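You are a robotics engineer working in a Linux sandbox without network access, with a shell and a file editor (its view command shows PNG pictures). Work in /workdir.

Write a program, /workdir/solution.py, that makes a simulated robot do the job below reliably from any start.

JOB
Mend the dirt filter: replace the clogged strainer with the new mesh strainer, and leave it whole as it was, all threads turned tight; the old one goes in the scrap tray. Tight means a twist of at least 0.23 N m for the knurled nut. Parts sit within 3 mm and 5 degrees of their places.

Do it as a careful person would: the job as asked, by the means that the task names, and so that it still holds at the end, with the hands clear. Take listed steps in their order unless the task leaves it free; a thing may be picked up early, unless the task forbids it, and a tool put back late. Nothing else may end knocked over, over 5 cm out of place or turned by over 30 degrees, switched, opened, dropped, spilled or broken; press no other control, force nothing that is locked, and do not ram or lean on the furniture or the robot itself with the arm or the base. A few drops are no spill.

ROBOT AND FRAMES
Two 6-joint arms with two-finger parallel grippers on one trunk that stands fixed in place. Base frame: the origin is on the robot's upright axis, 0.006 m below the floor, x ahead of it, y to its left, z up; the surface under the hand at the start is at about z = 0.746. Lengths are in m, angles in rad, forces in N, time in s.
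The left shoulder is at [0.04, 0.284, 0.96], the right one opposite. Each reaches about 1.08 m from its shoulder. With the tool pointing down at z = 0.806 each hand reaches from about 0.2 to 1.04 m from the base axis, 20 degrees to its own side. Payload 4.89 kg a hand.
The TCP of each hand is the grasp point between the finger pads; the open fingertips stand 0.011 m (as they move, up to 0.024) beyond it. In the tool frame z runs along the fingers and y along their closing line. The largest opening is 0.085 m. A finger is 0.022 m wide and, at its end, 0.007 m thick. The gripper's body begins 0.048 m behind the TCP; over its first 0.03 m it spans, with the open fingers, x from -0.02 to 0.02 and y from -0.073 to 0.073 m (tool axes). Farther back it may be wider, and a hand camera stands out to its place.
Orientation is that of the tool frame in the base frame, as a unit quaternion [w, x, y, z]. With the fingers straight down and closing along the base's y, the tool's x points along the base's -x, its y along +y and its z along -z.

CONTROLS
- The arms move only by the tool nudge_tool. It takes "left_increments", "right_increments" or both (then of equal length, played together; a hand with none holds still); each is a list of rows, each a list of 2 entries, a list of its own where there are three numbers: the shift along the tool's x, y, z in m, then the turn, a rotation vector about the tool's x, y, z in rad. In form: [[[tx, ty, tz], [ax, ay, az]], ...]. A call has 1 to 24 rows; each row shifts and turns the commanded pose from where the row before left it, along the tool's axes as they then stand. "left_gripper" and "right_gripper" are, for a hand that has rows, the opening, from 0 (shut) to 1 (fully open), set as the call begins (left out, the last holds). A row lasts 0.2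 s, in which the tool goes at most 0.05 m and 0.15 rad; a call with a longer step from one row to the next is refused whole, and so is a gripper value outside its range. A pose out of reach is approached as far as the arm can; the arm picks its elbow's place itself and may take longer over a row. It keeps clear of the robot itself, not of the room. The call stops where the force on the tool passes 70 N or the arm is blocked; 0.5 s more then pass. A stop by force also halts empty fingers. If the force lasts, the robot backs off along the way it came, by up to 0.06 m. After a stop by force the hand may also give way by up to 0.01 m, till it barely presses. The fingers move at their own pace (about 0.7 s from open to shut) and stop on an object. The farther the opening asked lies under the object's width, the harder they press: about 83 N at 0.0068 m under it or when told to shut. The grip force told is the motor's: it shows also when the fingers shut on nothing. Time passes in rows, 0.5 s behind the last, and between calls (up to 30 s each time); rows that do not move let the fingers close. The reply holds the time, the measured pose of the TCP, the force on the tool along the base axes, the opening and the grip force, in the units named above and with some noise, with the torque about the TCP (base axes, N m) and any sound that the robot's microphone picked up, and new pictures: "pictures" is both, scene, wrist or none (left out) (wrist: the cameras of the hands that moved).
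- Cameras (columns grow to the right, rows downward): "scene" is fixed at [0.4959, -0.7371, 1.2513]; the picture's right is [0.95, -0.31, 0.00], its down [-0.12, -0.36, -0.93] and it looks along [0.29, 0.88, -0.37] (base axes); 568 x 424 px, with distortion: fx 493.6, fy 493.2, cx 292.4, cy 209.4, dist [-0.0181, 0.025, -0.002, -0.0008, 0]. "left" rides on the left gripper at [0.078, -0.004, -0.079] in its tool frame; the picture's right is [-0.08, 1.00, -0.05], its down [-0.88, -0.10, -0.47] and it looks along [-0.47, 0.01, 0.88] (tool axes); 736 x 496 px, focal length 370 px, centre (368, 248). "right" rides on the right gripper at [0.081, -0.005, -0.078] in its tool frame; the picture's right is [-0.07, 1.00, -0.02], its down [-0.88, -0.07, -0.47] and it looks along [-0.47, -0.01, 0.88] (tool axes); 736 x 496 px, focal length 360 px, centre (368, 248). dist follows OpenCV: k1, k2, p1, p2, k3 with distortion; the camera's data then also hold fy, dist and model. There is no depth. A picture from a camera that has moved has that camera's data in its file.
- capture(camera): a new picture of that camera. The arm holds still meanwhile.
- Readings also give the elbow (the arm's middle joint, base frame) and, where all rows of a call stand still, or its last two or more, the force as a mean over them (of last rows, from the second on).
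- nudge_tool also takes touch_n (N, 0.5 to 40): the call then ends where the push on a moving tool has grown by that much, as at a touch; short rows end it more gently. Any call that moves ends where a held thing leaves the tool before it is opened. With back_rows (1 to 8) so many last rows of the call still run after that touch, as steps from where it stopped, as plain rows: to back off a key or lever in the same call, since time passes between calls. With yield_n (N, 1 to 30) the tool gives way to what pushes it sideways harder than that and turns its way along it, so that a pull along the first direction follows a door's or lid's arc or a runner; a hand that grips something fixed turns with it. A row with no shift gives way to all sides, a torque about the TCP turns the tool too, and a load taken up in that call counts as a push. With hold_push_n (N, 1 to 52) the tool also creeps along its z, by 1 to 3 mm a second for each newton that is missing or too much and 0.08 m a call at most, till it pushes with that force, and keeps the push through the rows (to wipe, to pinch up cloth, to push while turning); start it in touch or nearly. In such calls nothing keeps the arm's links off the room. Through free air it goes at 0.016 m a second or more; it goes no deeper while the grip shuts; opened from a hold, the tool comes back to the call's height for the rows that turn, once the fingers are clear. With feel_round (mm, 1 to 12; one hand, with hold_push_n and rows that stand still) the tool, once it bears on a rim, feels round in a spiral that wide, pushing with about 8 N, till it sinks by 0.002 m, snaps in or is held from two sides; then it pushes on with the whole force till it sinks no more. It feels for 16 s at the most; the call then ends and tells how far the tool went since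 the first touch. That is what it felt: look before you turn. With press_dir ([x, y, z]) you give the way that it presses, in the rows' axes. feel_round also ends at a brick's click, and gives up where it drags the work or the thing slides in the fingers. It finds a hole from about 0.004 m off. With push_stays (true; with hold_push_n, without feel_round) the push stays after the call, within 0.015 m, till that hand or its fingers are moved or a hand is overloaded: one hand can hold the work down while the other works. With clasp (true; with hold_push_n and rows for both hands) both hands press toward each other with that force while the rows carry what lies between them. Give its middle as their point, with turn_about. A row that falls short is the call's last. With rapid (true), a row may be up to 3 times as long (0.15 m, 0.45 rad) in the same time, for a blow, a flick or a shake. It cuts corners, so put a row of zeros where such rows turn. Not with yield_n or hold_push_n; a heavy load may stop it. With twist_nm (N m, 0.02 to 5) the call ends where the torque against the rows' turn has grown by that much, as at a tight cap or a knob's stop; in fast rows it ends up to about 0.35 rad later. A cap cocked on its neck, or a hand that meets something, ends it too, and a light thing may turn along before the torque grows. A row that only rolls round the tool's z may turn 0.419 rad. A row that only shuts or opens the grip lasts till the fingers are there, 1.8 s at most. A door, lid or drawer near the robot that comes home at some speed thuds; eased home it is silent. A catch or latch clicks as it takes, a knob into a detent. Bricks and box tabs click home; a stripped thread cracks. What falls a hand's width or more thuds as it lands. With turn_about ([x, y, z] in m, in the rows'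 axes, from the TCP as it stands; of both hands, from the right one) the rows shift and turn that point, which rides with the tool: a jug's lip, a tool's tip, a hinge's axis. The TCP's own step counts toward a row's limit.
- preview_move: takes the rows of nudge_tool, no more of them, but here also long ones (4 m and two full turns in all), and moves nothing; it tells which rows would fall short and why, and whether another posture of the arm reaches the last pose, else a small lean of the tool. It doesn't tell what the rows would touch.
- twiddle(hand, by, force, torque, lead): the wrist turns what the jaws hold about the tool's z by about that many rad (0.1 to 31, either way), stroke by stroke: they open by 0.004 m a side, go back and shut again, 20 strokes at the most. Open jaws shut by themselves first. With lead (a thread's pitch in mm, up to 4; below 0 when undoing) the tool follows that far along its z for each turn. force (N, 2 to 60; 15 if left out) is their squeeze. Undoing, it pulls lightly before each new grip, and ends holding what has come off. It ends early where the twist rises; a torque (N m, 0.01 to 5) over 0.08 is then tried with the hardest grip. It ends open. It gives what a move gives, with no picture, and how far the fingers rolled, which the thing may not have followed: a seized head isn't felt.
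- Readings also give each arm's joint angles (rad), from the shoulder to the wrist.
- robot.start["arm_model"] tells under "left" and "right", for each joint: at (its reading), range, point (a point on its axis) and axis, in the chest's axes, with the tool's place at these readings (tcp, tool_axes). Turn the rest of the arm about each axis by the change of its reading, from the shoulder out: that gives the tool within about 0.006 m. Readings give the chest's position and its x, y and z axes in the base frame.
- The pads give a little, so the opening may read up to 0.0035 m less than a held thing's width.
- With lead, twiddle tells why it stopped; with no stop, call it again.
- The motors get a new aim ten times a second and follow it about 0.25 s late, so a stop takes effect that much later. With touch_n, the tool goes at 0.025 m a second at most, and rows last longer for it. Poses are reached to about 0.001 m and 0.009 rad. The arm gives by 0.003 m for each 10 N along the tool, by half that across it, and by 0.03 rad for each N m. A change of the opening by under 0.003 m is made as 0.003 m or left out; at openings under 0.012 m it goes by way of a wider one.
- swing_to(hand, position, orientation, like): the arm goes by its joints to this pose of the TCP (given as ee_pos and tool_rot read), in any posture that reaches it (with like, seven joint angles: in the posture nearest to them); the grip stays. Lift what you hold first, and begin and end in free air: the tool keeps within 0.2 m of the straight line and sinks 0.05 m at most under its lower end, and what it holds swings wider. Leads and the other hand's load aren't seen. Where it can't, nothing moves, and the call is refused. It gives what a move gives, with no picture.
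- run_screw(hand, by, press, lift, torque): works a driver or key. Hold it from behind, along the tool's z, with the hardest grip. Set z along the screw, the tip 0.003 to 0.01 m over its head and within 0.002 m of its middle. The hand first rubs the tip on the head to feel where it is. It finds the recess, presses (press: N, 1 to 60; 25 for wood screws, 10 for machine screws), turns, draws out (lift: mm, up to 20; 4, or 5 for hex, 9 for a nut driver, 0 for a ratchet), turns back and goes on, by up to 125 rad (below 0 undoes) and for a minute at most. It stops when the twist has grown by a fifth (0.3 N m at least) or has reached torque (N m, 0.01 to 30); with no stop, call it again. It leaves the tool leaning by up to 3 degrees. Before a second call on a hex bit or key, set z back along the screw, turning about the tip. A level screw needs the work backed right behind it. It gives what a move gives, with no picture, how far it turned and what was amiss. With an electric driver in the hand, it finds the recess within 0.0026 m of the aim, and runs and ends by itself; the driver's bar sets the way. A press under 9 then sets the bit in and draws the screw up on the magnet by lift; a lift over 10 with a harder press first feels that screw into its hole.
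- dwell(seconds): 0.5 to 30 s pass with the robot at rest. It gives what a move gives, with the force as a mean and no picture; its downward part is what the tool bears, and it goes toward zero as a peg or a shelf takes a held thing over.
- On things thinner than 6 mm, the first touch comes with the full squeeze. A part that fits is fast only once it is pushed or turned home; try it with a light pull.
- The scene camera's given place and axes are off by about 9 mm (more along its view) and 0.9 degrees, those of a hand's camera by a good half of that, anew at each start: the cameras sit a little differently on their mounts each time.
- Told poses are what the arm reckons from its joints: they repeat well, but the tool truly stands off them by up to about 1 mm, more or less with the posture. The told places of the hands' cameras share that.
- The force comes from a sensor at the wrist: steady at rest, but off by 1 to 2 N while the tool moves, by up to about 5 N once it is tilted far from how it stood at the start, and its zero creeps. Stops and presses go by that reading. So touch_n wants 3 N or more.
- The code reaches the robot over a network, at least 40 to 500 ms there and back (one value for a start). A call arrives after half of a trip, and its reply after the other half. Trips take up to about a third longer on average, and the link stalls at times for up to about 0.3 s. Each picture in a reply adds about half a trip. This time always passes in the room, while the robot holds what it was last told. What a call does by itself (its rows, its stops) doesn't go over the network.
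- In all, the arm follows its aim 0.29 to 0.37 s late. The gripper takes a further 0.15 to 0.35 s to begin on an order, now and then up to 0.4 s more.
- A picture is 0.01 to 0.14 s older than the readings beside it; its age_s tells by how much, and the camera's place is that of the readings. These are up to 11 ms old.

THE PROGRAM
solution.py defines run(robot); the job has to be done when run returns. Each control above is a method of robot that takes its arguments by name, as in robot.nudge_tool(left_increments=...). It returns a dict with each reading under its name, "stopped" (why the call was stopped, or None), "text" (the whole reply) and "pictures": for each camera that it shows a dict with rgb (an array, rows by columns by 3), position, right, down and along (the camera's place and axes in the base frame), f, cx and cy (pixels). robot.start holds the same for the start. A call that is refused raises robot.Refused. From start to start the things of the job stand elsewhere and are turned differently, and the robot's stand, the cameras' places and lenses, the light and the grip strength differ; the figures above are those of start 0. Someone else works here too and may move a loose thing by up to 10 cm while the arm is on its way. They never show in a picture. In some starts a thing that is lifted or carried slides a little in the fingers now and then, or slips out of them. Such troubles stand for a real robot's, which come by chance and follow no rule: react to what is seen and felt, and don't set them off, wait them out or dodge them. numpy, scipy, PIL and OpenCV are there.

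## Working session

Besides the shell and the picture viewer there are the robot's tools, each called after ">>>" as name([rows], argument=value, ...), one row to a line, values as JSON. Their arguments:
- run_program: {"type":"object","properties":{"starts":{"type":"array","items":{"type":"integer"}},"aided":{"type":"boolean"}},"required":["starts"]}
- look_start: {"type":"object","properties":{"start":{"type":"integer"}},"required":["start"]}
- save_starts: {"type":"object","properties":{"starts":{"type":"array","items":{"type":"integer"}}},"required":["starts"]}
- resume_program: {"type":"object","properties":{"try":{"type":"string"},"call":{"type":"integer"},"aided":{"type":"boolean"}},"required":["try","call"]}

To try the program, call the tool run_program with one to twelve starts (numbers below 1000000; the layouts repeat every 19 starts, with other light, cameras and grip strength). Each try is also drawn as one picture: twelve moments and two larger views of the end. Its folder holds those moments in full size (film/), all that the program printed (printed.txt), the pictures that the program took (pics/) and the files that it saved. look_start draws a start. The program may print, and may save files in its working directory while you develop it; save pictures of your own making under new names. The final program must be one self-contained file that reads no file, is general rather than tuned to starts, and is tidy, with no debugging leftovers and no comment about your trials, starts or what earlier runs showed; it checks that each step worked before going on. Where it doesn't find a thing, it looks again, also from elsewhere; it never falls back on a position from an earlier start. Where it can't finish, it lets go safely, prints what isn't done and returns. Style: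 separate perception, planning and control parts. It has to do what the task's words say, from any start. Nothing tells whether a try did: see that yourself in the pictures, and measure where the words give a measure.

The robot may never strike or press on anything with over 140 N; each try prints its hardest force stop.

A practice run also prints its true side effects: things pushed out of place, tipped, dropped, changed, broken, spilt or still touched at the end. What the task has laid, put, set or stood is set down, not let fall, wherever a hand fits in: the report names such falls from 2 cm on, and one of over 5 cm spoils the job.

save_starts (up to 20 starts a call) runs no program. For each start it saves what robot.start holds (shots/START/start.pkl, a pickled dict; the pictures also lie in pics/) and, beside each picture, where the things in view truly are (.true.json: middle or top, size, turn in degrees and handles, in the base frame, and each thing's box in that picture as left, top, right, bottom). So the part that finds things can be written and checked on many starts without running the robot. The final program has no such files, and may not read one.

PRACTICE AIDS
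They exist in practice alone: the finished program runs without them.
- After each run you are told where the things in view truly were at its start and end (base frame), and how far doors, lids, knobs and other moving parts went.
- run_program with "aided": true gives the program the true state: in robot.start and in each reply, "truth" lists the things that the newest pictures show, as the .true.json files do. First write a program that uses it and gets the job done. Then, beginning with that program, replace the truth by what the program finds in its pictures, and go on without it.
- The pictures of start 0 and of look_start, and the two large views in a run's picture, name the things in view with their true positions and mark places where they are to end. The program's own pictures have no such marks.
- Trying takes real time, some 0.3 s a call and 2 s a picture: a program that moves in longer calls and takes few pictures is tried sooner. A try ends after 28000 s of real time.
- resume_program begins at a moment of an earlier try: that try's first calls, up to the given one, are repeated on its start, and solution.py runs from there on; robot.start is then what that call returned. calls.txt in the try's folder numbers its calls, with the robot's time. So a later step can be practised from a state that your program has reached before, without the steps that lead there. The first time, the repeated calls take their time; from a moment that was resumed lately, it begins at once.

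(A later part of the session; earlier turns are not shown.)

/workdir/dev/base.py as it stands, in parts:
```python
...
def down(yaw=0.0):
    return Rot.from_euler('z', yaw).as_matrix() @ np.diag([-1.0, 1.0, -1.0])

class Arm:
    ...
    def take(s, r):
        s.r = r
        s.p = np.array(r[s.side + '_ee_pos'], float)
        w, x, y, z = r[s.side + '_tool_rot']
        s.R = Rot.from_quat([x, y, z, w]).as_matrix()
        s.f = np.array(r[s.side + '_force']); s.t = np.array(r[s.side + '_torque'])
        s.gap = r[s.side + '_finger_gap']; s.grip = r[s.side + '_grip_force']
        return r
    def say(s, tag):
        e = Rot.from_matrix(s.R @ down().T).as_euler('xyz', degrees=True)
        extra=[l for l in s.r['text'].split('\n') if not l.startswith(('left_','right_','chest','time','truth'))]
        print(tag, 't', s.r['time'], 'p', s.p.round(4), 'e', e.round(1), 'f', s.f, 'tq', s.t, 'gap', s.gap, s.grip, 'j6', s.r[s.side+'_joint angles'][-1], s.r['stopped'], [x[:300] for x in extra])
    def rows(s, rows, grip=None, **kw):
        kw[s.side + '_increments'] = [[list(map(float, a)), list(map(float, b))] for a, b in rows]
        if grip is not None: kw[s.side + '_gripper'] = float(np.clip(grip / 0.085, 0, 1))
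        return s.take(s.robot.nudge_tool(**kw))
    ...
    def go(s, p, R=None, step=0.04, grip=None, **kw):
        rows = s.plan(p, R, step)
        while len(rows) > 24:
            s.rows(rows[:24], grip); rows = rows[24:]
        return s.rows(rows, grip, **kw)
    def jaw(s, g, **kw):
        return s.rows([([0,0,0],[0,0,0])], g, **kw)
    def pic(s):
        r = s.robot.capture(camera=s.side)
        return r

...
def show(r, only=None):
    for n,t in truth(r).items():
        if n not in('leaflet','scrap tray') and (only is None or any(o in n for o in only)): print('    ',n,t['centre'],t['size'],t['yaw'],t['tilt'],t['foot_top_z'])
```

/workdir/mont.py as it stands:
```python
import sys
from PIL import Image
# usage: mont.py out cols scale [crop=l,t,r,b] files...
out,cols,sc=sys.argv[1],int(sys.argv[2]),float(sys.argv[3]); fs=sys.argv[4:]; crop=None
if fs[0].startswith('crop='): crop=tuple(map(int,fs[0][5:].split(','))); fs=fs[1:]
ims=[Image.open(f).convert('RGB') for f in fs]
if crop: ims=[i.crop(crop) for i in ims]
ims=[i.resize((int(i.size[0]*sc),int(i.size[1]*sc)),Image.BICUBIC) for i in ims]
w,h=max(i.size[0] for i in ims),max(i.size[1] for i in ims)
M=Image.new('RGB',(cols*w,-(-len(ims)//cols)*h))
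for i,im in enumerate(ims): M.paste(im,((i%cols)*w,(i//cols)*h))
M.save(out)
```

View /workdir/pics/a.png

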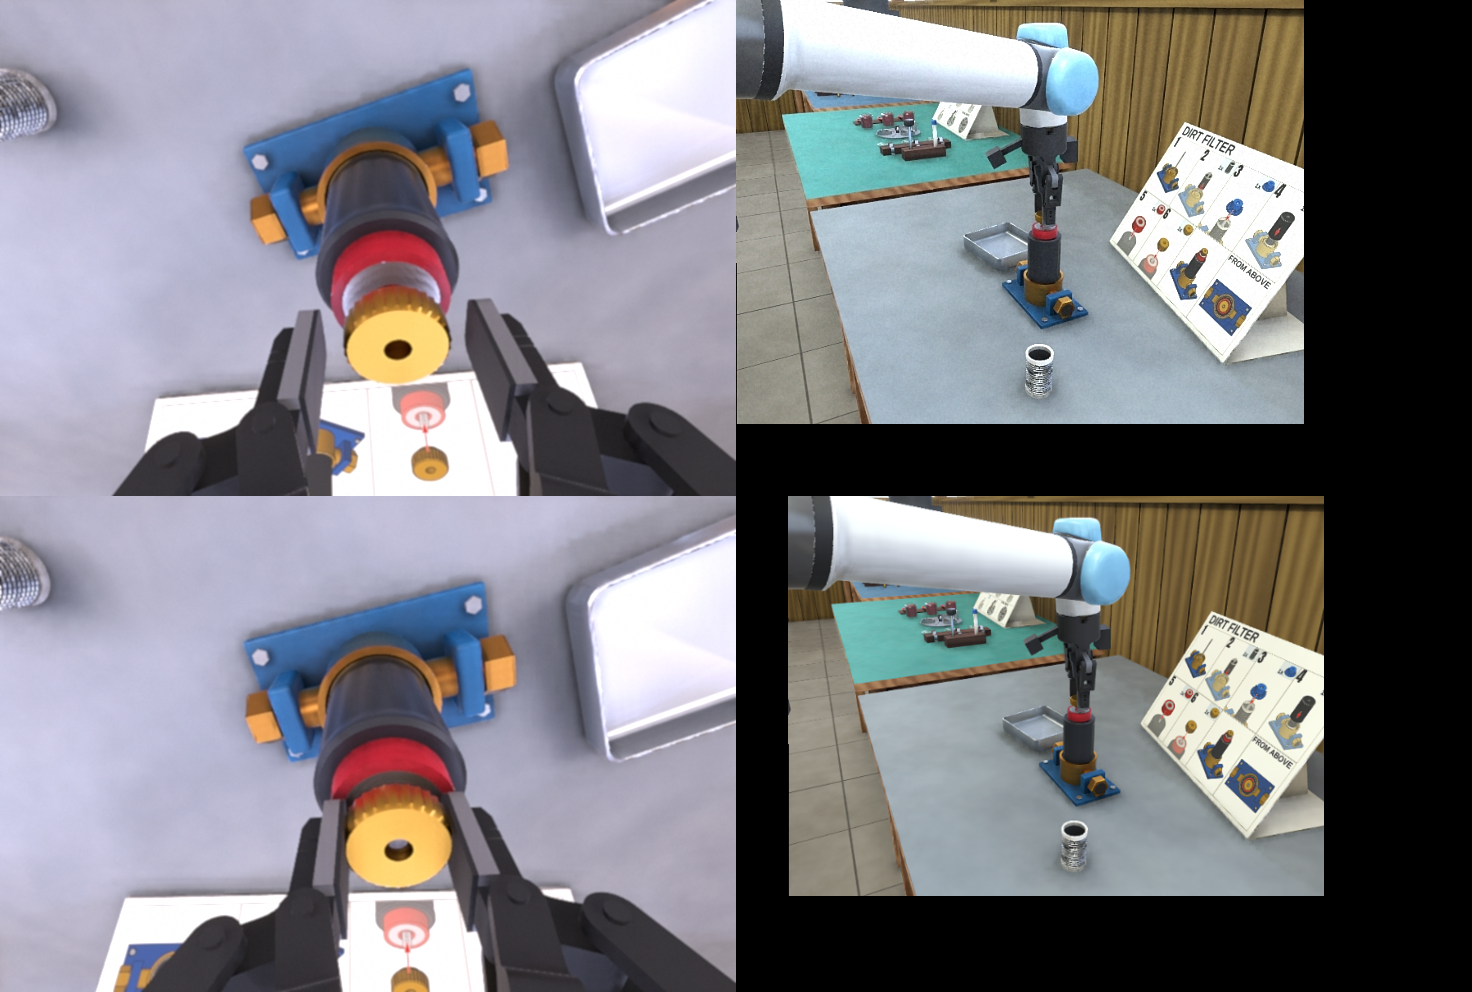

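```bash
cd /workdir; cat dev/base.py > solution.py; cat >> solution.py <<'E'
def run(robot):
    a = Arm.__new__(Arm); a.robot=robot; a.side='right'; a.take(robot.dwell(seconds=0.5))
    np.set_printoptions(suppress=True)
    D=down(0); x,y=0.774,0.0
    a.say('s')
    for i in range(4):
        a.go([x,y,0.925],D); a.say('corr')
    for i in range(2):
        a.rows([([0,0,0],[0,0,0])]); a.say('zero')
    for i in range(4):
        a.rows([([0,0.0002,0],[0,0,0])]); a.say('y+.2')
    for i in range(4):
        a.rows([([0,-0.0002,0],[0,0,0])]); a.say('y-.2')
    a.jaw(0.030); a.say('grip')
    for d in ([0,0.001,0],[0,0,0],[0,0,0],[0,-0.001,0],[0,-0.001,0],[0,0.001,0],[0.001,0,0],[-0.001,0,0],[0,0,-0.001],[0,0,-0.001],[0,0,0],[0,0,0.002]):
        a.rows([(d,[0,0,0])]); a.say(str(d))
    for i in range(6):
        a.rows([([0,0,-0.0001],[0,0,-0.25])]*2); a.say('turn')
    show(a.pic())
E
sed -i "s/'chest','time','truth'/'chest','time','truth','right joints'/" solution.py dev/base.py
```

```text
(no output)
```

>>> resume_program(try="003_start0", call=14, aided=true)

```text
start 0: the program ran to its end; ended at 199 s after 35 calls; force stops 0; side effects: df nut is still touched; picture: runs/005_start0/film.png
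truly, at the start (base frame, m): mesh strainer middle [0.69, -0.218, 0.778], turned 155.0 degrees; filter bowl middle [0.774, 0.0, 0.837], turned -81.0 degrees; magnet ring middle [0.774, 0.0, 0.89], turned -81.0 degrees; knurled nut middle [0.774, 0.0, 0.906], turned -81.0 degrees; scrap tray top [0.757, 0.212, 0.75], turned -71.0 degrees; scrap tray middle [0.757, 0.212, 0.761], turned -71.0 degrees
truly, at the end (base frame, m): mesh strainer middle [0.69, -0.218, 0.778], turned 155.0 degrees; filter bowl middle [0.774, 0.0, 0.837], turned -81.0 degrees; magnet ring middle [0.774, 0.0, 0.89], turned -80.0 degrees; knurled nut middle [0.774, 0.0, 0.912], turned 96.0 degrees; scrap tray top [0.757, 0.212, 0.75], turned -71.0 degrees; scrap tray middle [0.757, 0.212, 0.761], turned -71.0 degrees; leaflet middle [1.089, -0.043, 0.884], turned -94.0 degrees
5 ] e [-0.1 -0.1  0.3] f [-1.3 -2.3  0.3] tq [-0.01  0.04  0.01] gap 0.0332 24.0 j6 0.363 None []
[0, -0.001, 0] t 184.0 p [0.7733 0.0001 0.925 ] e [-0.  -0.1  0.3] f [ 0.4 -0.2  0.2] tq [-0.01  0.06 -0.01] gap 0.0332 23.6 j6 0.363 None []
[0, -0.001, 0] t 184.9 p [0.7733 0.0001 0.925 ] e [-0.  -0.1  0.3] f [2.1 3.  0.2] tq [-0.04  0.08 -0.02] gap 0.0332 23.4 j6 0.363 None []
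[0, 0.001, 0] t 185.8 p [0.7733 0.0001 0.925 ] e [-0.  -0.1  0.3] f [0.4 0.8 0.3] tq [-0.05  0.04 -0.02] gap 0.0332 23.5 j6 0.363 None []
[0.001, 0, 0] t 186.7 p [0.7733 0.0001 0.925 ] e [-0.  -0.1  0.3] f [3.5 0.4 0. ] tq [-0.02  0.08 -0.02] gap 0.0332 24.2 j6 0.365 None []
[-0.001, 0, 0] t 187.5 p [0.7733 0.0001 0.925 ] e [-0.  -0.1  0.3] f [0.5 0.  0.1] tq [ 0.03  0.05 -0.01] gap 0.0332 23.8 j6 0.363 None []
[0, 0, -0.001] t 189.3 p [0.7733 0.0001 0.925 ] e [-0.  -0.1  0.3] f [ 0.3  0.3 -2.9] tq [-0.01  0.07 -0.02] gap 0.0332 23.7 j6 0.365 None []
[0, 0, -0.001] t 190.2 p [0.7733 0.0001 0.925 ] e [-0.1  0.   0.3] f [ 0.   0.6 -6.2] tq [-0.08  0.06 -0.02] gap 0.0332 23.5 j6 0.365 None []
[0, 0, 0] t 191.1 p [0.7733 0.0001 0.925 ] e [-0.1  0.   0.3] f [-0.2  0.2 -6.8] tq [-0.02  0.09 -0.02] gap 0.0332 23.4 j6 0.365 None []
[0, 0, 0.002] t 191.9 p [0.7733 0.0001 0.925 ] e [-0.  -0.1  0.3] f [-0.8  0.3  0.2] tq [-0.05  0.08 -0.01] gap 0.0332 23.7 j6 0.363 None []
turn t 193.0 p [0.7733 0.     0.9251] e [ 0.  0. 29.] f [ 0.  -0.1 -0.2] tq [-0.02  0.06 -0.02] gap 0.0332 23.5 j6 -0.136 None []
turn t 194.1 p [ 0.7735 -0.0002  0.9252] e [ 0.   0.  57.6] f [ 0.2  0.1 -0.2] tq [-0.02  0.05 -0.02] gap 0.0332 23.2 j6 -0.635 None []
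turn t 195.2 p [ 0.7736 -0.0002  0.9253] e [ 0.   0.  86.1] f [ 0.2  0.6 -0.2] tq [-0.09  0.01 -0.02] gap 0.0332 23.3 j6 -1.134 None []
turn t 196.3 p [ 0.7738 -0.0002  0.9254] e [  0.    0.  114.7] f [-0.1  0.9  0. ] tq [-0.11 -0.02 -0.02] gap 0.0332 23.5 j6 -1.634 None []
turn t 197.4 p [ 0.774  -0.0001  0.9256] e [ -0.1  -0.  143.7] f [ 3.   0.2 -0.2] tq [-0.01 -0.03 -0.01] gap 0.0332 23.5 j6 -2.138 None []
turn t 198.4 p [ 0.774  -0.      0.9257] e [ -0.2   0.1 172.3] f [ 3.4  0.6 -0.5] tq [-0.04 -0.01 -0.01] gap 0.0332 23.9 j6 -2.639 None []
     mesh strainer [0.69, -0.218, 0.778] [0.038, 0.038, 0.064] 155.0 0 [0.746, 0.81]
     filter bowl [0.774, 0.0, 0.837] [0.06, 0.06, 0.09] -81.0 0 [0.793, 0.882]
     magnet ring [0.774, 0.0, 0.89] [0.045, 0.045, 0.015] -80.0 0 [0.882, 0.897]
     knurled nut [0.774, 0.0, 0.912] [0.034, 0.034, 0.017] 96.0 0 [0.903, 0.92]
```

```bash
cd /workdir; cat $(ls -d runs/* | tail -1)/printed.txt
```

```text
s t 166.9 p [0.7735 0.0001 0.9271] e [ 0.2 -0.8 -0.6] f [-0.3  0.3 -0.1] tq [-0.05 -0.04  0.  ] gap 0.0487 0.0 j6 0.379 None []
corr t 167.8 p [0.7734 0.0002 0.925 ] e [ 0.  -0.1  0. ] f [0.  0.7 0.5] tq [-0.09 -0.01  0.01] gap 0.0487 0.1 j6 0.37 None []
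corr t 168.6 p [ 0.7745 -0.0002  0.925 ] e [ 0.  -0.2 -0.1] f [0.1 0.6 0.3] tq [-0.09  0.02  0.01] gap 0.0487 0.0 j6 0.37 None []
corr t 169.5 p [ 0.7747 -0.0002  0.9252] e [ 0.2  0.3 -0.1] f [ 0.   0.5 -0.1] tq [-0.07  0.    0.02] gap 0.0487 0.0 j6 0.368 None []
corr t 170.4 p [ 0.7736 -0.      0.9251] e [-0.  -0.1  0.3] f [0.1 0.3 0. ] tq [-0.04  0.01  0.01] gap 0.0487 0.1 j6 0.361 None []
zero t 171.3 p [0.7735 0.0001 0.9251] e [-0.  -0.2  0.3] f [ 0.3  0.2 -0.1] tq [-0.02  0.04  0.01] gap 0.0487 0.1 j6 0.361 None []
zero t 172.2 p [ 0.7735 -0.      0.925 ] e [-0.  -0.2  0.3] f [ 0.4  0.1 -0.1] tq [-0.01  0.06  0.01] gap 0.0487 0.0 j6 0.361 None []
y+.2 t 173.1 p [0.7735 0.0001 0.9251] e [-0.  -0.2  0.3] f [0.2 0.4 0.2] tq [-0.05  0.02  0.01] gap 0.0487 0.1 j6 0.361 None []
y+.2 t 173.9 p [ 0.7735 -0.      0.925 ] e [-0.  -0.2  0.3] f [ 0.4  0.6 -0.2] tq [-0.07  0.04  0.01] gap 0.0487 0.1 j6 0.361 None []
y+.2 t 174.8 p [0.7735 0.001  0.9251] e [-0.  -0.1  0.3] f [ 0.1  0.4 -0.2] tq [-0.05  0.02  0.01] gap 0.0487 0.0 j6 0.363 None []
y+.2 t 175.7 p [0.7736 0.001  0.925 ] e [-0.  -0.2  0.3] f [0.4 0.2 0. ] tq [-0.02  0.06  0.01] gap 0.0487 0.0 j6 0.363 None []
y-.2 t 176.6 p [0.7736 0.001  0.925 ] e [-0.  -0.2  0.3] f [0.2 0.4 0. ] tq [-0.05  0.02  0.01] gap 0.0487 0.0 j6 0.363 None []
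y-.2 t 177.5 p [0.7736 0.001  0.925 ] e [-0.  -0.2  0.3] f [ 0.3  0.1 -0.1] tq [0.   0.04 0.  ] gap 0.0487 0.0 j6 0.363 None []
y-.2 t 178.3 p [ 0.7733 -0.0001  0.9249] e [-0.  -0.2  0.3] f [0.5 0.4 0.2] tq [-0.05  0.08  0.01] gap 0.0487 0.0 j6 0.361 None []
y-.2 t 179.2 p [0.7733 0.     0.9249] e [-0.  -0.2  0.3] f [0.6 0.2 0.2] tq [-0.01  0.1   0.01] gap 0.0487 0.0 j6 0.361 None []
grip t 180.5 p [0.7733 0.0001 0.925 ] e [ 0.1 -0.1  0.3] f [ 0.5  0.5 -0.1] tq [-0.03  0.06  0.  ] gap 0.0332 23.9 j6 0.361 None []
[0, 0.001, 0] t 181.4 p [0.7733 0.0001 0.925 ] e [-0.  -0.1  0.3] f [-0.7 -2.2  0.6] tq [-0.06  0.11 -0.02] gap 0.0332 24.1 j6 0.363 None []
[0, 0, 0] t 182.3 p [0.7733 0.0001 0.925 ] e [-0.  -0.1  0.3] f [-0.9 -2.2  0.6] tq [-0.06  0.07 -0.01] gap 0.0332 23.5 j6 0.363 None []
[0, 0, 0] t 183.1 p [0.7733 0.0001 0.925 ] e [-0.1 -0.1  0.3] f [-1.3 -2.3  0.3] tq [-0.01  0.04  0.01] gap 0.0332 24.0 j6 0.363 None []
[0, -0.001, 0] t 184.0 p [0.7733 0.0001 0.925 ] e [-0.  -0.1  0.3] f [ 0.4 -0.2  0.2] tq [-0.01  0.06 -0.01] gap 0.0332 23.6 j6 0.363 None []
[0, -0.001, 0] t 184.9 p [0.7733 0.0001 0.925 ] e [-0.  -0.1  0.3] f [2.1 3.  0.2] tq [-0.04  0.08 -0.02] gap 0.0332 23.4 j6 0.363 None []
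[0, 0.001, 0] t 185.8 p [0.7733 0.0001 0.925 ] e [-0.  -0.1  0.3] f [0.4 0.8 0.3] tq [-0.05  0.04 -0.02] gap 0.0332 23.5 j6 0.363 None []
[0.001, 0, 0] t 186.7 p [0.7733 0.0001 0.925 ] e [-0.  -0.1  0.3] f [3.5 0.4 0. ] tq [-0.02  0.08 -0.02] gap 0.0332 24.2 j6 0.365 None []
[-0.001, 0, 0] t 187.5 p [0.7733 0.0001 0.925 ] e [-0.  -0.1  0.3] f [0.5 0.  0.1] tq [ 0.03  0.05 -0.01] gap 0.0332 23.8 j6 0.363 None []
[0, 0, -0.001] t 189.3 p [0.7733 0.0001 0.925 ] e [-0.  -0.1  0.3] f [ 0.3  0.3 -2.9] tq [-0.01  0.07 -0.02] gap 0.0332 23.7 j6 0.365 None []
[0, 0, -0.001] t 190.2 p [0.7733 0.0001 0.925 ] e [-0.1  0.   0.3] f [ 0.   0.6 -6.2] tq [-0.08  0.06 -0.02] gap 0.0332 23.5 j6 0.365 None []
[0, 0, 0] t 191.1 p [0.7733 0.0001 0.925 ] e [-0.1  0.   0.3] f [-0.2  0.2 -6.8] tq [-0.02  0.09 -0.02] gap 0.0332 23.4 j6 0.365 None []
[0, 0, 0.002] t 191.9 p [0.7733 0.0001 0.925 ] e [-0.  -0.1  0.3] f [-0.8  0.3  0.2] tq [-0.05  0.08 -0.01] gap 0.0332 23.7 j6 0.363 None []
turn t 193.0 p [0.7733 0.     0.9251] e [ 0.  0. 29.] f [ 0.  -0.1 -0.2] tq [-0.02  0.06 -0.02] gap 0.0332 23.5 j6 -0.136 None []
turn t 194.1 p [ 0.7735 -0.0002  0.9252] e [ 0.   0.  57.6] f [ 0.2  0.1 -0.2] tq [-0.02  0.05 -0.02] gap 0.0332 23.2 j6 -0.635 None []
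turn t 195.2 p [ 0.7736 -0.0002  0.9253] e [ 0.   0.  86.1] f [ 0.2  0.6 -0.2] tq [-0.09  0.01 -0.02] gap 0.0332 23.3 j6 -1.134 None []
turn t 196.3 p [ 0.7738 -0.0002  0.9254] e [  0.    0.  114.7] f [-0.1  0.9  0. ] tq [-0.11 -0.02 -0.02] gap 0.0332 23.5 j6 -1.634 None []
turn t 197.4 p [ 0.774  -0.0001  0.9256] e [ -0.1  -0.  143.7] f [ 3.   0.2 -0.2] tq [-0.01 -0.03 -0.01] gap 0.0332 23.5 j6 -2.138 None []
turn t 198.4 p [ 0.774  -0.      0.9257] e [ -0.2   0.1 172.3] f [ 3.4  0.6 -0.5] tq [-0.04 -0.01 -0.01] gap 0.0332 23.9 j6 -2.639 None []
     mesh strainer [0.69, -0.218, 0.778] [0.038, 0.038, 0.064] 155.0 0 [0.746, 0.81]
     filter bowl [0.774, 0.0, 0.837] [0.06, 0.06, 0.09] -81.0 0 [0.793, 0.882]
     magnet ring [0.774, 0.0, 0.89] [0.045, 0.045, 0.015] -80.0 0 [0.882, 0.897]
     knurled nut [0.774, 0.0, 0.912] [0.034, 0.034, 0.017] 96.0 0 [0.903, 0.92]
```

```bash
cd /workdir; cat > dev/base.py <<'E'
import numpy as np, cv2, pickle
from scipy.spatial.transform import Rotation as Rot
np.set_printoptions(suppress=True, linewidth=200)
UP=np.array([0,0,1.0])
def down(yaw=0.0):
    return Rot.from_euler('z', yaw).as_matrix() @ np.diag([-1.0, 1.0, -1.0])

class Arm:
    def __init__(s, robot, side):
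        s.robot, s.side = robot, side
        s.take(robot.dwell(seconds=0.5)); s.sync()
    def sync(s):
        s.cp, s.cR = s.p - s.f * 0.0003, s.R.copy()
    def take(s, r):
        s.r = r
        s.p = np.array(r[s.side + '_ee_pos'], float)
        w, x, y, z = r[s.side + '_tool_rot']
        s.R = Rot.from_quat([x, y, z, w]).as_matrix()
        s.f = np.array(r.get(s.side + '_mean force', r[s.side + '_force'])); s.t = np.array(r[s.side + '_torque'])
        s.gap = r[s.side + '_finger_gap']; s.grip = r[s.side + '_grip_force']; s.j6=r[s.side+'_joint angles'][-1]
        return r
    def say(s, tag):
        e = Rot.from_matrix(s.R @ down().T).as_euler('xyz', degrees=True)
        extra=[l for l in s.r['text'].split('\n') if not l.startswith(('left_','right_','chest','time','truth','right joints','left joints','stopped'))]
        print(tag, 't', s.r['time'], 'p', s.p.round(4), 'c-p', ((s.cp-s.p)*1000).round(1), 'e', e.round(1), 'f', s.f, 'tq', s.t, 'gap', s.gap, s.grip, 'j6', s.j6, s.r['stopped'] or '', [x[:300] for x in extra] or '')
    def rows(s, rows, grip=None, **kw):
        kw[s.side + '_increments'] = [[list(map(float, a)), list(map(float, b))] for a, b in rows]
        if grip is not None: kw[s.side + '_gripper'] = float(np.clip(grip / 0.085, 0, 1))
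        r = s.take(s.robot.nudge_tool(**kw))
        for a, b in rows:
            s.cp = s.cp + s.cR @ np.array(a); s.cR = s.cR @ Rot.from_rotvec(b).as_matrix()
        if r['stopped'] or 'hold_push_n' in kw: s.sync()
        return r
    def plan(s, p, R=None, step=0.04, turn=0.14):
        R = s.cR if R is None else R
        d = np.array(p) - s.cp
        rv = Rot.from_matrix(s.cR.T @ R).as_rotvec()
        n = int(max(1, np.ceil(np.linalg.norm(d) / step), np.ceil(np.linalg.norm(rv) / turn)))
        return [((s.cR @ Rot.from_rotvec(rv * i / n).as_matrix()).T @ d / n, rv / n) for i in range(n)]
    def go(s, p, R=None, step=0.04, grip=None, **kw):
        rows = s.plan(p, R, step)
        while len(rows) > 24:
            s.rows(rows[:24], grip); rows = rows[24:]
        return s.rows(rows, grip, **kw)
    def goz(s, z, **kw):
        return s.go([s.cp[0], s.cp[1], z], **kw)
    def roll(s, ang, dz=0, rate=0.4, **kw):
        n=int(np.ceil(abs(ang)/rate))
        return s.rows([([0,0,dz/n],[0,0,ang/n])]*n, **kw)
    def jaw(s, g, **kw):
        return s.rows([([0,0,0],[0,0,0])], g, **kw)
    def pic(s):
        return s.robot.capture(camera=s.side)

def truth(r):
    return {t['name']: t for t in r['truth'] if 'centre' in t}
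def show(r, only=None):
    for n,t in truth(r).items():
        if n not in('leaflet','scrap tray') and (only is None or any(o in n for o in only)): print('    ',n,t['centre'],t['size'],t['yaw'],t['tilt'],t['foot_top_z'])
E
cat dev/base.py > solution.py; cat >> solution.py <<'E'
def run(robot):
    a = Arm(robot,'right')
    D=down(0); x,y=0.7737,0.0
    a.go([x, y, 1.0], D, grip=0.05)
    a.go([x, y, 0.921], D, step=0.02)
    for i in range(9):
        a.roll(2.8-a.j6); a.say('back')
        a.jaw(0.029); a.say('grip')
        a.roll(-5.6, dz=-0.0015*5.6/6.28, rate=0.3); a.say('turn')
        a.rows([([0,0,-0.002],[0,0,0])]); a.say('pull')
        if a.f[2]>-2: break
        a.rows([([0,0,0.002],[0,0,0])])
        a.jaw(0.046)
    show(a.pic(),['nut'])
    a.goz(0.96,step=0.01); a.say('up'); show(a.pic(),['nut'])
    a.go([x,y,0.96],D); show(a.pic(),['nut'])
    def park(px,py,z):
        a.go([px,py,a.cp[2]],D); a.goz(z+0.01); a.say('low'); a.goz(z-0.01,step=0.002,touch_n=4); a.say('touch'); a.jaw(a.gap+0.02); show(a.pic()); a.goz(a.cp[2]+0.05); a.pic(); a.goz(1.0); a.go([x,y,1.0],D)
    park(0.55,0.0,0.746+0.024)
    a.jaw(0.065); a.goz(0.903,step=0.02); a.pic(); a.jaw(0.041); a.say('grip ring'); a.goz(0.96,step=0.005); a.say('up'); show(a.pic(),['ring'])
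    park(0.55,-0.12,0.746+0.021)
    a.jaw(0.08); a.goz(0.93,step=0.02); a.pic(); a.goz(0.878,step=0.02); a.say('at bowl'); a.pic(); a.jaw(0.052); a.say('grip bowl'); a.goz(0.89,step=0.002); a.say('up');a.goz(1.02,step=0.01); a.say('up'); show(a.pic()); robot.capture(camera='scene')
    park(0.55,-0.26,0.746+0.085)
    a.goz(0.94); show(a.pic()); robot.capture(camera='scene')
E
```

```text
(no output)
```

>>> run_program(starts=[0], aided=true)

```text
start 0: the program ran to its end; ended at 143 s after 90 calls; force stops 4, the hardest at 93 N; side effects: the hand isn't clear of df bowl; picture: runs/006_start0/film.png
truly, at the start (base frame, m): mesh strainer middle [0.69, -0.218, 0.778], turned 155.0 degrees; filter bowl middle [0.774, 0.0, 0.837], turned -81.0 degrees; magnet ring middle [0.774, 0.0, 0.89], turned -81.0 degrees; knurled nut middle [0.774, 0.0, 0.906], turned -81.0 degrees; scrap tray top [0.757, 0.212, 0.75], turned -71.0 degrees; scrap tray middle [0.757, 0.212, 0.761], turned -71.0 degrees
truly, at the end (base frame, m): mesh strainer middle [0.69, -0.218, 0.778], turned 155.0 degrees; filter bowl middle [0.773, 0.0, 0.837], turned -81.0 degrees; magnet ring middle [0.773, 0.0, 0.89], turned -81.0 degrees; knurled nut middle [0.839, 0.017, 0.754], turned 100.0 degrees; scrap tray top [0.757, 0.212, 0.75], turned -71.0 degrees; scrap tray middle [0.757, 0.212, 0.761], turned -71.0 degrees; leaflet middle [1.089, -0.043, 0.884], turned -94.0 degrees
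0.02] gap 0.0804 0.1 j6 -3.061 stopped in row 3 (right hand): the force on the tool passed its limit at 93 N (the readings are from after the stop); the commanded pose is now the measured one ['stops so far: 3, the hardest at 93 N']
grip bowl t 122.2 p [0.8331 0.0224 0.8101] c-p [-3.6 -1.5 -1.4] e [   0.5   -4.8 -163.3] f [-0.88  0.07  5.73] tq [-0.14  0.13  0.  ] gap 0.0525 0.1 j6 -3.063  ['stops so far: 3, the hardest at 93 N']
up t 131.9 p [0.8303 0.0223 0.8903] c-p [-0.8 -1.4 -0.3] e [   0.3   -4.4 -163.4] f [ 0.1  0.3 -0.2] tq [-0.03  0.02  0.  ] gap 0.0525 0.0 j6 -3.063  ['stops so far: 3, the hardest at 93 N']
up t 132.8 p [0.8303 0.0223 0.8901] c-p [ -0.8  -1.4 129.9] e [   0.3   -4.4 -163.4] f [ 0.   0.1 -0.3] tq [-0.01  0.01  0.  ] gap 0.0525 0.0 j6 -3.063  ['right hand out of reach, approached as far as the arm can: row 1 (row 1: joint 3, 6 at its end (1 is at the shoulder); short by 0.01 m and 0.0 rad)', 'stops so far: 3, the hardest at 93 N']
     mesh strainer [0.69, -0.218, 0.778] [0.038, 0.038, 0.064] 155.0 0 [0.746, 0.81]
     filter bowl [0.773, 0.0, 0.837] [0.06, 0.06, 0.09] -81.0 0 [0.793, 0.882]
     magnet ring [0.773, 0.0, 0.89] [0.045, 0.045, 0.015] -81.0 0 [0.882, 0.897]
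     knurled nut [0.839, 0.017, 0.754] [0.034, 0.034, 0.017] 100.0 0 [0.746, 0.763]
low t 135.4 p [0.8242 0.0187 0.8098] c-p [-0.8 -0.3 -1.4] e [   0.5   -6.  -163.4] f [2.8 0.9 4.7] tq [-0.15  0.33  0.03] gap 0.0525 0.0 j6 -3.063 stopped in row 5 (right hand): the force on the tool passed its limit at 83 N (the readings are from after the stop); the commanded pose is now the measured one ['stops so far: 4, the hardest at 93 N']
touch t 137.4 p [0.8245 0.0191 0.8211] c-p [-1.1 -0.7 -0.1] e [   0.3   -5.1 -163.4] f [ 0.2  0.7 -0.2] tq [-0.09  0.02  0.  ] gap 0.0525 0.1 j6 -3.063  ['stops so far: 4, the hardest at 93 N']
     mesh strainer [0.69, -0.218, 0.778] [0.038, 0.038, 0.064] 155.0 0 [0.746, 0.81]
     filter bowl [0.773, 0.0, 0.837] [0.06, 0.06, 0.09] -81.0 0 [0.793, 0.882]
     magnet ring [0.773, 0.0, 0.89] [0.045, 0.045, 0.015] -81.0 0 [0.882, 0.897]
     knurled nut [0.839, 0.017, 0.754] [0.034, 0.034, 0.017] 100.0 0 [0.746, 0.763]
     mesh strainer [0.69, -0.218, 0.778] [0.038, 0.038, 0.064] 155.0 0 [0.746, 0.81]
     filter bowl [0.773, 0.0, 0.837] [0.06, 0.06, 0.09] -81.0 0 [0.793, 0.882]
     magnet ring [0.773, 0.0, 0.89] [0.045, 0.045, 0.015] -81.0 0 [0.882, 0.897]
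     knurled nut [0.839, 0.017, 0.754] [0.034, 0.034, 0.017] 100.0 0 [0.746, 0.763]
```

```bash
cd /workdir; cat $(ls -d runs/* | tail -1)/printed.txt | grep -v "mesh str" | grep -v ^back
```

```text
grip t 11.1 p [ 0.7732 -0.0002  0.921 ] c-p [ 0.5  0.2 -0. ] e [  -0.1   -0.1 -139.3] f [-0.34  0.19  0.44] tq [ 0.49  0.38 -0.02] gap 0.034 47.6 j6 2.8  
turn t 16.5 p [0.7733 0.0001 0.9222] c-p [ 0.4 -0.1  0.1] e [  -0.1   -0.1 -178.5] f [ 0.1 -0.2 -3.2] tq [-0.15 -0.02  0.02] gap 0.034 47.5 j6 -2.8  
pull t 17.4 p [0.7733 0.0001 0.9222] c-p [ 0.4 -0.1  2.1] e [  -0.1   -0.2 -178.5] f [ 0.5 -1.  -7.8] tq [ 0.37  0.15 -0.02] gap 0.034 47.6 j6 -2.798  
grip t 26.4 p [ 0.7734 -0.0003  0.9229] c-p [ 0.3  0.3 -0.6] e [  -0.1    0.  -139. ] f [ 0.65 -0.02  0.29] tq [-0.38 -0.16  0.04] gap 0.0336 39.6 j6 2.796  
turn t 30.9 p [0.7732 0.0002 0.9241] c-p [ 0.5 -0.2 -0.4] e [  -0.1   -0.1 -178.1] f [ 0.9  0.3 -1.6] tq [ 0.03  0.07 -0.03] gap 0.0336 39.8 j6 -2.806  
pull t 31.8 p [0.7732 0.0002 0.9241] c-p [ 0.5 -0.2  1.6] e [  -0.1   -0.1 -178.2] f [ 0.6 -0.1 -7.5] tq [ 0.25  0.12 -0.01] gap 0.0336 39.5 j6 -2.805  
grip t 39.2 p [ 0.7734 -0.0002  0.9248] c-p [ 0.3  0.2 -1.1] e [  -0.3   -0.  -139.1] f [0.68 0.34 0.22] tq [-0.05  0.06  0.  ] gap 0.0336 39.2 j6 2.796  
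turn t 43.7 p [ 0.7733 -0.      0.9261] c-p [ 0.4 -0.  -1.1] e [  -0.2   -0.1 -178.3] f [ 2.7  2.4 -2. ] tq [-0.03  0.02 -0.02] gap 0.0336 38.4 j6 -2.803  
pull t 44.5 p [0.7733 0.0001 0.9261] c-p [ 0.4 -0.1  0.9] e [  -0.1   -0.1 -178.4] f [ 1.   0.7 -7. ] tq [-0.04  0.01  0.04] gap 0.0336 38.6 j6 -2.8  
grip t 51.7 p [ 0.7735 -0.0001  0.9269] c-p [ 0.2  0.1 -1.9] e [  -0.1   -0.1 -139.1] f [ 0.05 -0.23  0.17] tq [-0.03 -0.04  0.  ] gap 0.034 47.7 j6 2.796  
turn t 56.3 p [0.7736 0.     0.9282] c-p [ 0.1 -0.  -1.8] e [  -0.2   -0.1 -178.2] f [0.5 0.4 0. ] tq [-0.01  0.04 -0.02] gap 0.034 47.8 j6 -2.806  
pull t 57.1 p [0.7736 0.     0.9282] c-p [ 0.1 -0.   0.2] e [  -0.2   -0.1 -178.2] f [ 0.2  0.5 -4.8] tq [-0.02  0.01  0.02] gap 0.034 47.6 j6 -2.806  
grip t 64.5 p [ 0.7732 -0.0002  0.9289] c-p [ 0.5  0.2 -2.5] e [  -0.1   -0.1 -139.5] f [0.32 0.35 0.39] tq [-0.04  0.04  0.01] gap 0.0336 47.8 j6 2.805  
turn t 69.0 p [ 0.7734 -0.      0.9299] c-p [ 0.3 -0.  -2.2] e [  -0.2   -0.1 -178.5] f [ 0.5  1.8 -1.8] tq [-0.07 -0.03 -0.01] gap 0.0336 47.6 j6 -2.8  
pull t 69.9 p [ 0.7734 -0.      0.9299] c-p [ 0.3 -0.  -0.2] e [  -0.2   -0.1 -178.4] f [ 0.1  0.5 -4.8] tq [-0.05  0.03  0.04] gap 0.0336 47.1 j6 -2.801  
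grip t 77.2 p [0.7737 0.     0.9309] c-p [ 0.  -0.  -3.2] e [  -0.1   -0.1 -139.3] f [ 0.34 -0.18  0.39] tq [-0.02  0.05  0.01] gap 0.0332 39.1 j6 2.798  
turn t 81.6 p [ 0.7734 -0.0005  0.9317] c-p [ 0.3  0.5 -2.7] e [  -0.1   -0.1 -178.3] f [ 0.4  0.3 -0.2] tq [-0.05  0.04  0.  ] gap 0.0332 39.6 j6 -2.801  
pull t 82.5 p [ 0.7734 -0.0003  0.9339] c-p [ 0.3  0.3 -2.9] e [  -0.1   -0.2 -178.5] f [ 0.3  0.2 -1. ] tq [-0.02  0.05  0.  ] gap 0.0332 38.6 j6 -2.8  
     knurled nut [0.773, 0.0, 0.915] [0.034, 0.034, 0.017] 44.0 0 [0.906, 0.923]
up t 83.9 p [ 0.7732 -0.0002  0.9637] c-p [ 0.5  0.2 -3.7] e [  -0.1   -0.2 -178.5] f [ 0.2  0.4 -0.8] tq [-0.04  0.03  0.  ] gap 0.0332 39.7 j6 -2.8  
     knurled nut [0.773, 0.0, 0.944] [0.034, 0.034, 0.017] 44.0 0 [0.936, 0.953]
     knurled nut [0.773, 0.001, 0.945] [0.034, 0.034, 0.017] 59.0 0 [0.936, 0.953]
low t 88.3 p [0.8333 0.0182 0.8124] c-p [-283.3  -18.2  -32.4] e [   0.1   -1.8 -163.8] f [-3.3 -0.3 50.3] tq [-0.52  1.81 -0.02] gap 0.0332 39.7 j6 -3.06  
touch t 89.4 p [0.8345 0.0178 0.8123] c-p [ 0.1 -0.  -1.5] e [   0.1   -2.  -163.9] f [-0.4  0.1  5. ] tq [-0.1   0.18  0.  ] gap 0.0332 39.3 j6 -3.06 stopped in row 3 (right hand): the force on the tool changed by as much as was asked; the commanded pose now lies on the row's line, as far along as the tool got 
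     filter bowl [0.773, 0.0, 0.837] [0.06, 0.06, 0.09] -81.0 0 [0.793, 0.882]
     magnet ring [0.773, 0.0, 0.89] [0.045, 0.045, 0.015] -81.0 0 [0.882, 0.897]
     knurled nut [0.839, 0.017, 0.754] [0.034, 0.034, 0.017] 100.0 0 [0.746, 0.763]
grip ring t 99.6 p [0.8296 0.0168 0.8445] c-p [-55.9 -16.8  58.5] e [   0.1   -1.6 -163.9] f [0.06 0.13 0.68] tq [-0.02  0.01  0.01] gap 0.0416 0.3 j6 -3.06  
up t 102.7 p [0.8311 0.0178 0.9012] c-p [-57.4 -17.8  58.8] e [   0.1   -1.6 -163.9] f [ 0.2  0.3 -0.2] tq [-0.04  0.04  0.01] gap 0.0412 0.0 j6 -3.06  
     magnet ring [0.773, 0.0, 0.89] [0.045, 0.045, 0.015] -81.0 0 [0.882, 0.897]
low t 105.4 p [0.836  0.0246 0.8104] c-p [-0.  -0.2 -0.4] e [   0.4   -4.  -163.9] f [0.1 0.6 1.5] tq [-0.07  0.01  0.02] gap 0.0412 0.0 j6 -3.053 stopped in row 5 (right hand): the force on the tool passed its limit at 82 N (the readings are from after the stop); the commanded pose is now the measured one ['stops so far: 1, the hardest at 82 N']
touch t 111.6 p [0.8385 0.025  0.8025] c-p [-2.7 -1.1  0.5] e [   0.2   -4.  -163.9] f [0.5 0.4 0.3] tq [-0.05  0.07  0.01] gap 0.0412 0.1 j6 -3.054  ['stops so far: 2, the hardest at 82 N']
     filter bowl [0.773, 0.0, 0.837] [0.06, 0.06, 0.09] -81.0 0 [0.793, 0.882]
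     magnet ring [0.773, 0.0, 0.89] [0.045, 0.045, 0.015] -81.0 0 [0.882, 0.897]
     knurled nut [0.839, 0.017, 0.754] [0.034, 0.034, 0.017] 100.0 0 [0.746, 0.763]
at bowl t 120.6 p [0.8297 0.0207 0.8091] c-p [-0.2  0.2 -0.4] e [   0.7   -6.4 -163.5] f [ 0.8 -0.8  1.4] tq [0.07 0.11 0.02] gap 0.0804 0.1 j6 -3.061 stopped in row 3 (right hand): the force on the tool passed its limit at 93 N (the readings are from after the stop); the commanded pose is now the measured one ['stops so far: 3, the hardest at 93 N']
grip bowl t 122.2 p [0.8331 0.0224 0.8101] c-p [-3.6 -1.5 -1.4] e [   0.5   -4.8 -163.3] f [-0.88  0.07  5.73] tq [-0.14  0.13  0.  ] gap 0.0525 0.1 j6 -3.063  ['stops so far: 3, the hardest at 93 N']
up t 131.9 p [0.8303 0.0223 0.8903] c-p [-0.8 -1.4 -0.3] e [   0.3   -4.4 -163.4] f [ 0.1  0.3 -0.2] tq [-0.03  0.02  0.  ] gap 0.0525 0.0 j6 -3.063  ['stops so far: 3, the hardest at 93 N']
up t 132.8 p [0.8303 0.0223 0.8901] c-p [ -0.8  -1.4 129.9] e [   0.3   -4.4 -163.4] f [ 0.   0.1 -0.3] tq [-0.01  0.01  0.  ] gap 0.0525 0.0 j6 -3.063  ['right hand out of reach, approached as far as the arm can: row 1 (row 1: joint 3, 6 at its end (1 is at the shoulder); short by 0.01 m and 0.0 rad)', 'stops so far: 3, the hardest at 93 N']
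     filter bowl [0.773, 0.0, 0.837] [0.06, 0.06, 0.09] -81.0 0 [0.793, 0.882]
     magnet ring [0.773, 0.0, 0.89] [0.045, 0.045, 0.015] -81.0 0 [0.882, 0.897]
     knurled nut [0.839, 0.017, 0.754] [0.034, 0.034, 0.017] 100.0 0 [0.746, 0.763]
low t 135.4 p [0.8242 0.0187 0.8098] c-p [-0.8 -0.3 -1.4] e [   0.5   -6.  -163.4] f [2.8 0.9 4.7] tq [-0.15  0.33  0.03] gap 0.0525 0.0 j6 -3.063 stopped in row 5 (right hand): the force on the tool passed its limit at 83 N (the readings are from after the stop); the commanded pose is now the measured one ['stops so far: 4, the hardest at 93 N']
touch t 137.4 p [0.8245 0.0191 0.8211] c-p [-1.1 -0.7 -0.1] e [   0.3   -5.1 -163.4] f [ 0.2  0.7 -0.2] tq [-0.09  0.02  0.  ] gap 0.0525 0.1 j6 -3.063  ['stops so far: 4, the hardest at 93 N']
     filter bowl [0.773, 0.0, 0.837] [0.06, 0.06, 0.09] -81.0 0 [0.793, 0.882]
     magnet ring [0.773, 0.0, 0.89] [0.045, 0.045, 0.015] -81.0 0 [0.882, 0.897]
     knurled nut [0.839, 0.017, 0.754] [0.034, 0.034, 0.017] 100.0 0 [0.746, 0.763]
     filter bowl [0.773, 0.0, 0.837] [0.06, 0.06, 0.09] -81.0 0 [0.793, 0.882]
     magnet ring [0.773, 0.0, 0.89] [0.045, 0.045, 0.015] -81.0 0 [0.882, 0.897]
     knurled nut [0.839, 0.017, 0.754] [0.034, 0.034, 0.017] 100.0 0 [0.746, 0.763]
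```

```bash
cd /workdir; grep -n "capture" runs/006_start0/calls.txt | head -3
python3 - <<'E'
s=open('dev/base.py').read()
s=s.replace("""        if r['stopped'] or 'hold_push_n' in kw: s.sync()
""","""        if r['stopped'] or 'hold_push_n' in kw: s.sync()
        m = s.p - s.f*0.0003
        s.cp = m + np.clip(s.cp-m, -0.0007, 0.0007)
        if 'out of reach' in r['text'] or 'passed its limit' in r['text']: s.say('BAD'); raise RuntimeError
""")
open('dev/base.py','w').write(s)
E
cat dev/base.py > solution.py; cat >> solution.py <<'E'
def run(robot):
    a = Arm(robot,'right')
    D=down(0); x,y=0.7735,0.0
    a.roll(0.37-a.j6)
    a.go([x,y,0.96],D); a.pic()
    def park(px,py,z,n):
        a.go([px,py,a.cp[2]],D); a.goz(z+0.01); a.goz(z-0.01,step=0.002,touch_n=4); a.say('touch'); a.jaw(a.gap+0.02);  a.goz(a.cp[2]+0.05); show(a.pic(),[n]); a.goz(1.0); a.go([x,y,1.0],D)
    park(0.55,0.0,0.746+0.028,'nut')
    a.jaw(0.065); a.goz(0.94,step=0.02); a.pic(); a.goz(0.906,step=0.01); a.jaw(0.041); a.say('grip ring'); a.goz(0.96,step=0.005); a.say('up'); show(a.pic(),['ring'])
    park(0.55,-0.12,0.746+0.024,'ring')
    a.jaw(0.08); a.goz(0.93,step=0.02); a.pic(); a.goz(0.878,step=0.02); a.say('at bowl'); a.jaw(0.052); a.say('grip bowl'); a.goz(0.89,step=0.002); a.say('up');a.goz(1.02,step=0.01); a.say('up'); show(a.pic()); robot.capture(camera='scene')
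    park(0.55,-0.26,0.746+0.085,'bowl')
    a.goz(0.94); show(a.pic()); robot.capture(camera='scene')
    a.go([x-0.03,y,0.94],D); a.go([x-0.08,y,0.86],Rot.from_euler('y', -0.6).as_matrix() @ D); a.pic()
    a.go([x-0.08,y,0.95],D); a.go([x,y,0.95],D)
E
```

```text
38:38 82.6 s capture
40:40 84.0 s capture
42:42 85.4 s capture
```

>>> resume_program(try="006_start0", call=40, aided=true)

```text
start 0: the program ran to its end; ended at 153 s after 52 calls; force stops 0; side effects: none; picture: runs/007_start0/film.png
truly, at the start (base frame, m): mesh strainer middle [0.69, -0.218, 0.778], turned 155.0 degrees; filter bowl middle [0.774, 0.0, 0.837], turned -81.0 degrees; magnet ring middle [0.774, 0.0, 0.89], turned -81.0 degrees; knurled nut middle [0.774, 0.0, 0.906], turned -81.0 degrees; scrap tray top [0.757, 0.212, 0.75], turned -71.0 degrees; scrap tray middle [0.757, 0.212, 0.761], turned -71.0 degrees
truly, at the end (base frame, m): mesh strainer middle [0.69, -0.218, 0.778], turned 155.0 degrees; swirl insert middle [0.774, 0.0, 0.863], turned -81.0 degrees; filter bowl middle [0.551, -0.26, 0.79], turned -80.0 degrees; magnet ring middle [0.55, -0.12, 0.753], turned -80.0 degrees; knurled nut middle [0.551, 0.0, 0.754], turned -137.0 degrees; clogged strainer middle [0.774, 0.0, 0.825], turned -81.0 degrees; scrap tray top [0.757, 0.212, 0.75], turned -71.0 degrees; scrap tray middle [0.757, 0.212, 0.761], turned -71.0 degrees; leaflet middle [1.089, -0.043, 0.884], turned -94.0 degrees
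 tq [-0.06  0.05  0.  ] gap 0.0441 31.6 j6 0.372  
     magnet ring [0.774, 0.0, 0.944] [0.045, 0.045, 0.015] -80.0 0 [0.936, 0.951]
touch t 115.6 p [ 0.5497 -0.1201  0.7689] c-p [-0.  -0.1 -0.2] e [-0.2  0.   0. ] f [0.1 0.3 0.8] tq [-0.03 -0.02  0.02] gap 0.0441 31.1 j6 0.316 stopped in row 9 (right hand): the force on the tool changed by as much as was asked; the commanded pose now lies on the row's line, as far along as the tool got 
     magnet ring [0.55, -0.12, 0.753] [0.045, 0.045, 0.015] -80.0 0 [0.746, 0.761]
at bowl t 126.2 p [ 0.7735 -0.0002  0.8788] c-p [ 0.   0.2 -0.8] e [0.3 0.2 0. ] f [0.3 0.3 0.8] tq [-0.04  0.05  0.02] gap 0.0804 0.1 j6 0.367  
grip bowl t 128.3 p [ 0.7736 -0.0001  0.879 ] c-p [-0.1  0.1 -0.9] e [0.3 0.2 0. ] f [0.28 0.34 0.82] tq [-0.04  0.03  0.03] gap 0.0588 72.2 j6 0.367  
up t 130.2 p [ 0.7737 -0.0001  0.8906] c-p [-0.2  0.1 -0.2] e [0.3 0.2 0. ] f [ 0.   0.1 -1.7] tq [-0.01  0.    0.  ] gap 0.0588 72.3 j6 0.367  
up t 133.4 p [ 0.7739 -0.0001  1.0196] c-p [-0.4  0.1  0.4] e [0.3 0.2 0. ] f [ 0.5 -0.2 -1.4] tq [0.03 0.08 0.  ] gap 0.0588 72.4 j6 0.367  
     mesh strainer [0.69, -0.218, 0.778] [0.038, 0.038, 0.064] 155.0 0 [0.746, 0.81]
     swirl insert [0.774, 0.0, 0.863] [0.045, 0.045, 0.024] -81.0 0 [0.851, 0.875]
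     filter bowl [0.774, 0.0, 0.979] [0.06, 0.06, 0.09] -80.0 0 [0.934, 1.024]
     magnet ring [0.55, -0.12, 0.753] [0.045, 0.045, 0.015] -80.0 0 [0.746, 0.761]
     knurled nut [0.551, 0.0, 0.754] [0.034, 0.034, 0.017] -137.0 0 [0.746, 0.763]
     clogged strainer [0.774, 0.0, 0.825] [0.038, 0.038, 0.064] -81.0 0 [0.793, 0.857]
touch t 139.9 p [ 0.551  -0.2596  0.832 ] c-p [ 0.1 -0.1 -0.1] e [0.2 0.2 0. ] f [-0.2  0.4  0.3] tq [-0.02  0.    0.02] gap 0.0588 72.5 j6 0.051 stopped in row 8 (right hand): the force on the tool changed by as much as was asked; the commanded pose now lies on the row's line, as far along as the tool got 
     filter bowl [0.551, -0.26, 0.79] [0.06, 0.06, 0.09] -80.0 0 [0.746, 0.835]
     mesh strainer [0.69, -0.218, 0.778] [0.038, 0.038, 0.064] 155.0 0 [0.746, 0.81]
     swirl insert [0.774, 0.0, 0.863] [0.045, 0.045, 0.024] -81.0 0 [0.851, 0.875]
     filter bowl [0.551, -0.26, 0.79] [0.06, 0.06, 0.09] -80.0 0 [0.746, 0.835]
     magnet ring [0.55, -0.12, 0.753] [0.045, 0.045, 0.015] -80.0 0 [0.746, 0.761]
     knurled nut [0.551, 0.0, 0.754] [0.034, 0.034, 0.017] -137.0 0 [0.746, 0.763]
     clogged strainer [0.774, 0.0, 0.825] [0.038, 0.038, 0.064] -81.0 0 [0.793, 0.857]
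```

```bash
cd /workdir; R=$(ls -d runs/* | tail -1); head -12 $R/printed.txt | grep -v "mesh str" ; ls $R/pics/*.png; python3 mont.py pics/a.png 3 1.3 crop=168,60,628,480 $(ls $R/pics/*right.png | tail -10 | sed 2d)
```

```text
touch t 94.2 p [0.5515 0.     0.7733] c-p [ 0.  -0.1 -0.3] e [-0.1 -0.3  0. ] f [-0.1  0.4  0.9] tq [-0.02 -0.02  0.01] gap 0.0332 38.8 j6 0.501 stopped in row 8 (right hand): the force on the tool changed by as much as was asked; the commanded pose now lies on the row's line, as far along as the tool got 
     knurled nut [0.551, 0.0, 0.754] [0.034, 0.034, 0.017] -137.0 0 [0.746, 0.763]
grip ring t 106.6 p [0.7732 0.0001 0.9056] c-p [ 0.3 -0.1  0.4] e [-0.2 -0.  -0.1] f [0.02 0.05 0.75] tq [-0.02 -0.01  0.01] gap 0.0441 31.7 j6 0.372  
up t 109.5 p [ 0.7734 -0.      0.9596] c-p [0.1 0.  0.4] e [-0.2 -0.  -0.1] f [ 0.4  0.4 -1.8] tq [-0.06  0.05  0.  ] gap 0.0441 31.6 j6 0.372  
     magnet ring [0.774, 0.0, 0.944] [0.045, 0.045, 0.015] -80.0 0 [0.936, 0.951]
touch t 115.6 p [ 0.5497 -0.1201  0.7689] c-p [-0.  -0.1 -0.2] e [-0.2  0.   0. ] f [0.1 0.3 0.8] tq [-0.03 -0.02  0.02] gap 0.0441 31.1 j6 0.316 stopped in row 9 (right hand): the force on the tool changed by as much as was asked; the commanded pose now lies on the row's line, as far along as the tool got 
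     magnet ring [0.55, -0.12, 0.753] [0.045, 0.045, 0.015] -80.0 0 [0.746, 0.761]
at bowl t 126.2 p [ 0.7735 -0.0002  0.8788] c-p [ 0.   0.2 -0.8] e [0.3 0.2 0. ] f [0.3 0.3 0.8] tq [-0.04  0.05  0.02] gap 0.0804 0.1 j6 0.367  
grip bowl t 128.3 p [ 0.7736 -0.0001  0.879 ] c-p [-0.1  0.1 -0.9] e [0.3 0.2 0. ] f [0.28 0.34 0.82] tq [-0.04  0.03  0.03] gap 0.0588 72.2 j6 0.367  
up t 130.2 p [ 0.7737 -0.0001  0.8906] c-p [-0.2  0.1 -0.2] e [0.3 0.2 0. ] f [ 0.   0.1 -1.7] tq [-0.01  0.    0.  ] gap 0.0588 72.3 j6 0.367  
up t 133.4 p [ 0.7739 -0.0001  1.0196] c-p [-0.4  0.1  0.4] e [0.3 0.2 0. ] f [ 0.5 -0.2 -1.4] tq [0.03 0.08 0.  ] gap 0.0588 72.4 j6 0.367  
runs/007_start0/pics/053_right.png
runs/007_start0/pics/058_right.png
runs/007_start0/pics/065_right.png
runs/007_start0/pics/071_right.png
runs/007_start0/pics/076_right.png
runs/007_start0/pics/083_right.png
runs/007_start0/pics/089_right.png
runs/007_start0/pics/095_right.png
runs/007_start0/pics/096_scene.png
runs/007_start0/pics/103_right.png
runs/007_start0/pics/107_right.png
runs/007_start0/pics/108_scene.png
runs/007_start0/pics/111_right.png
```

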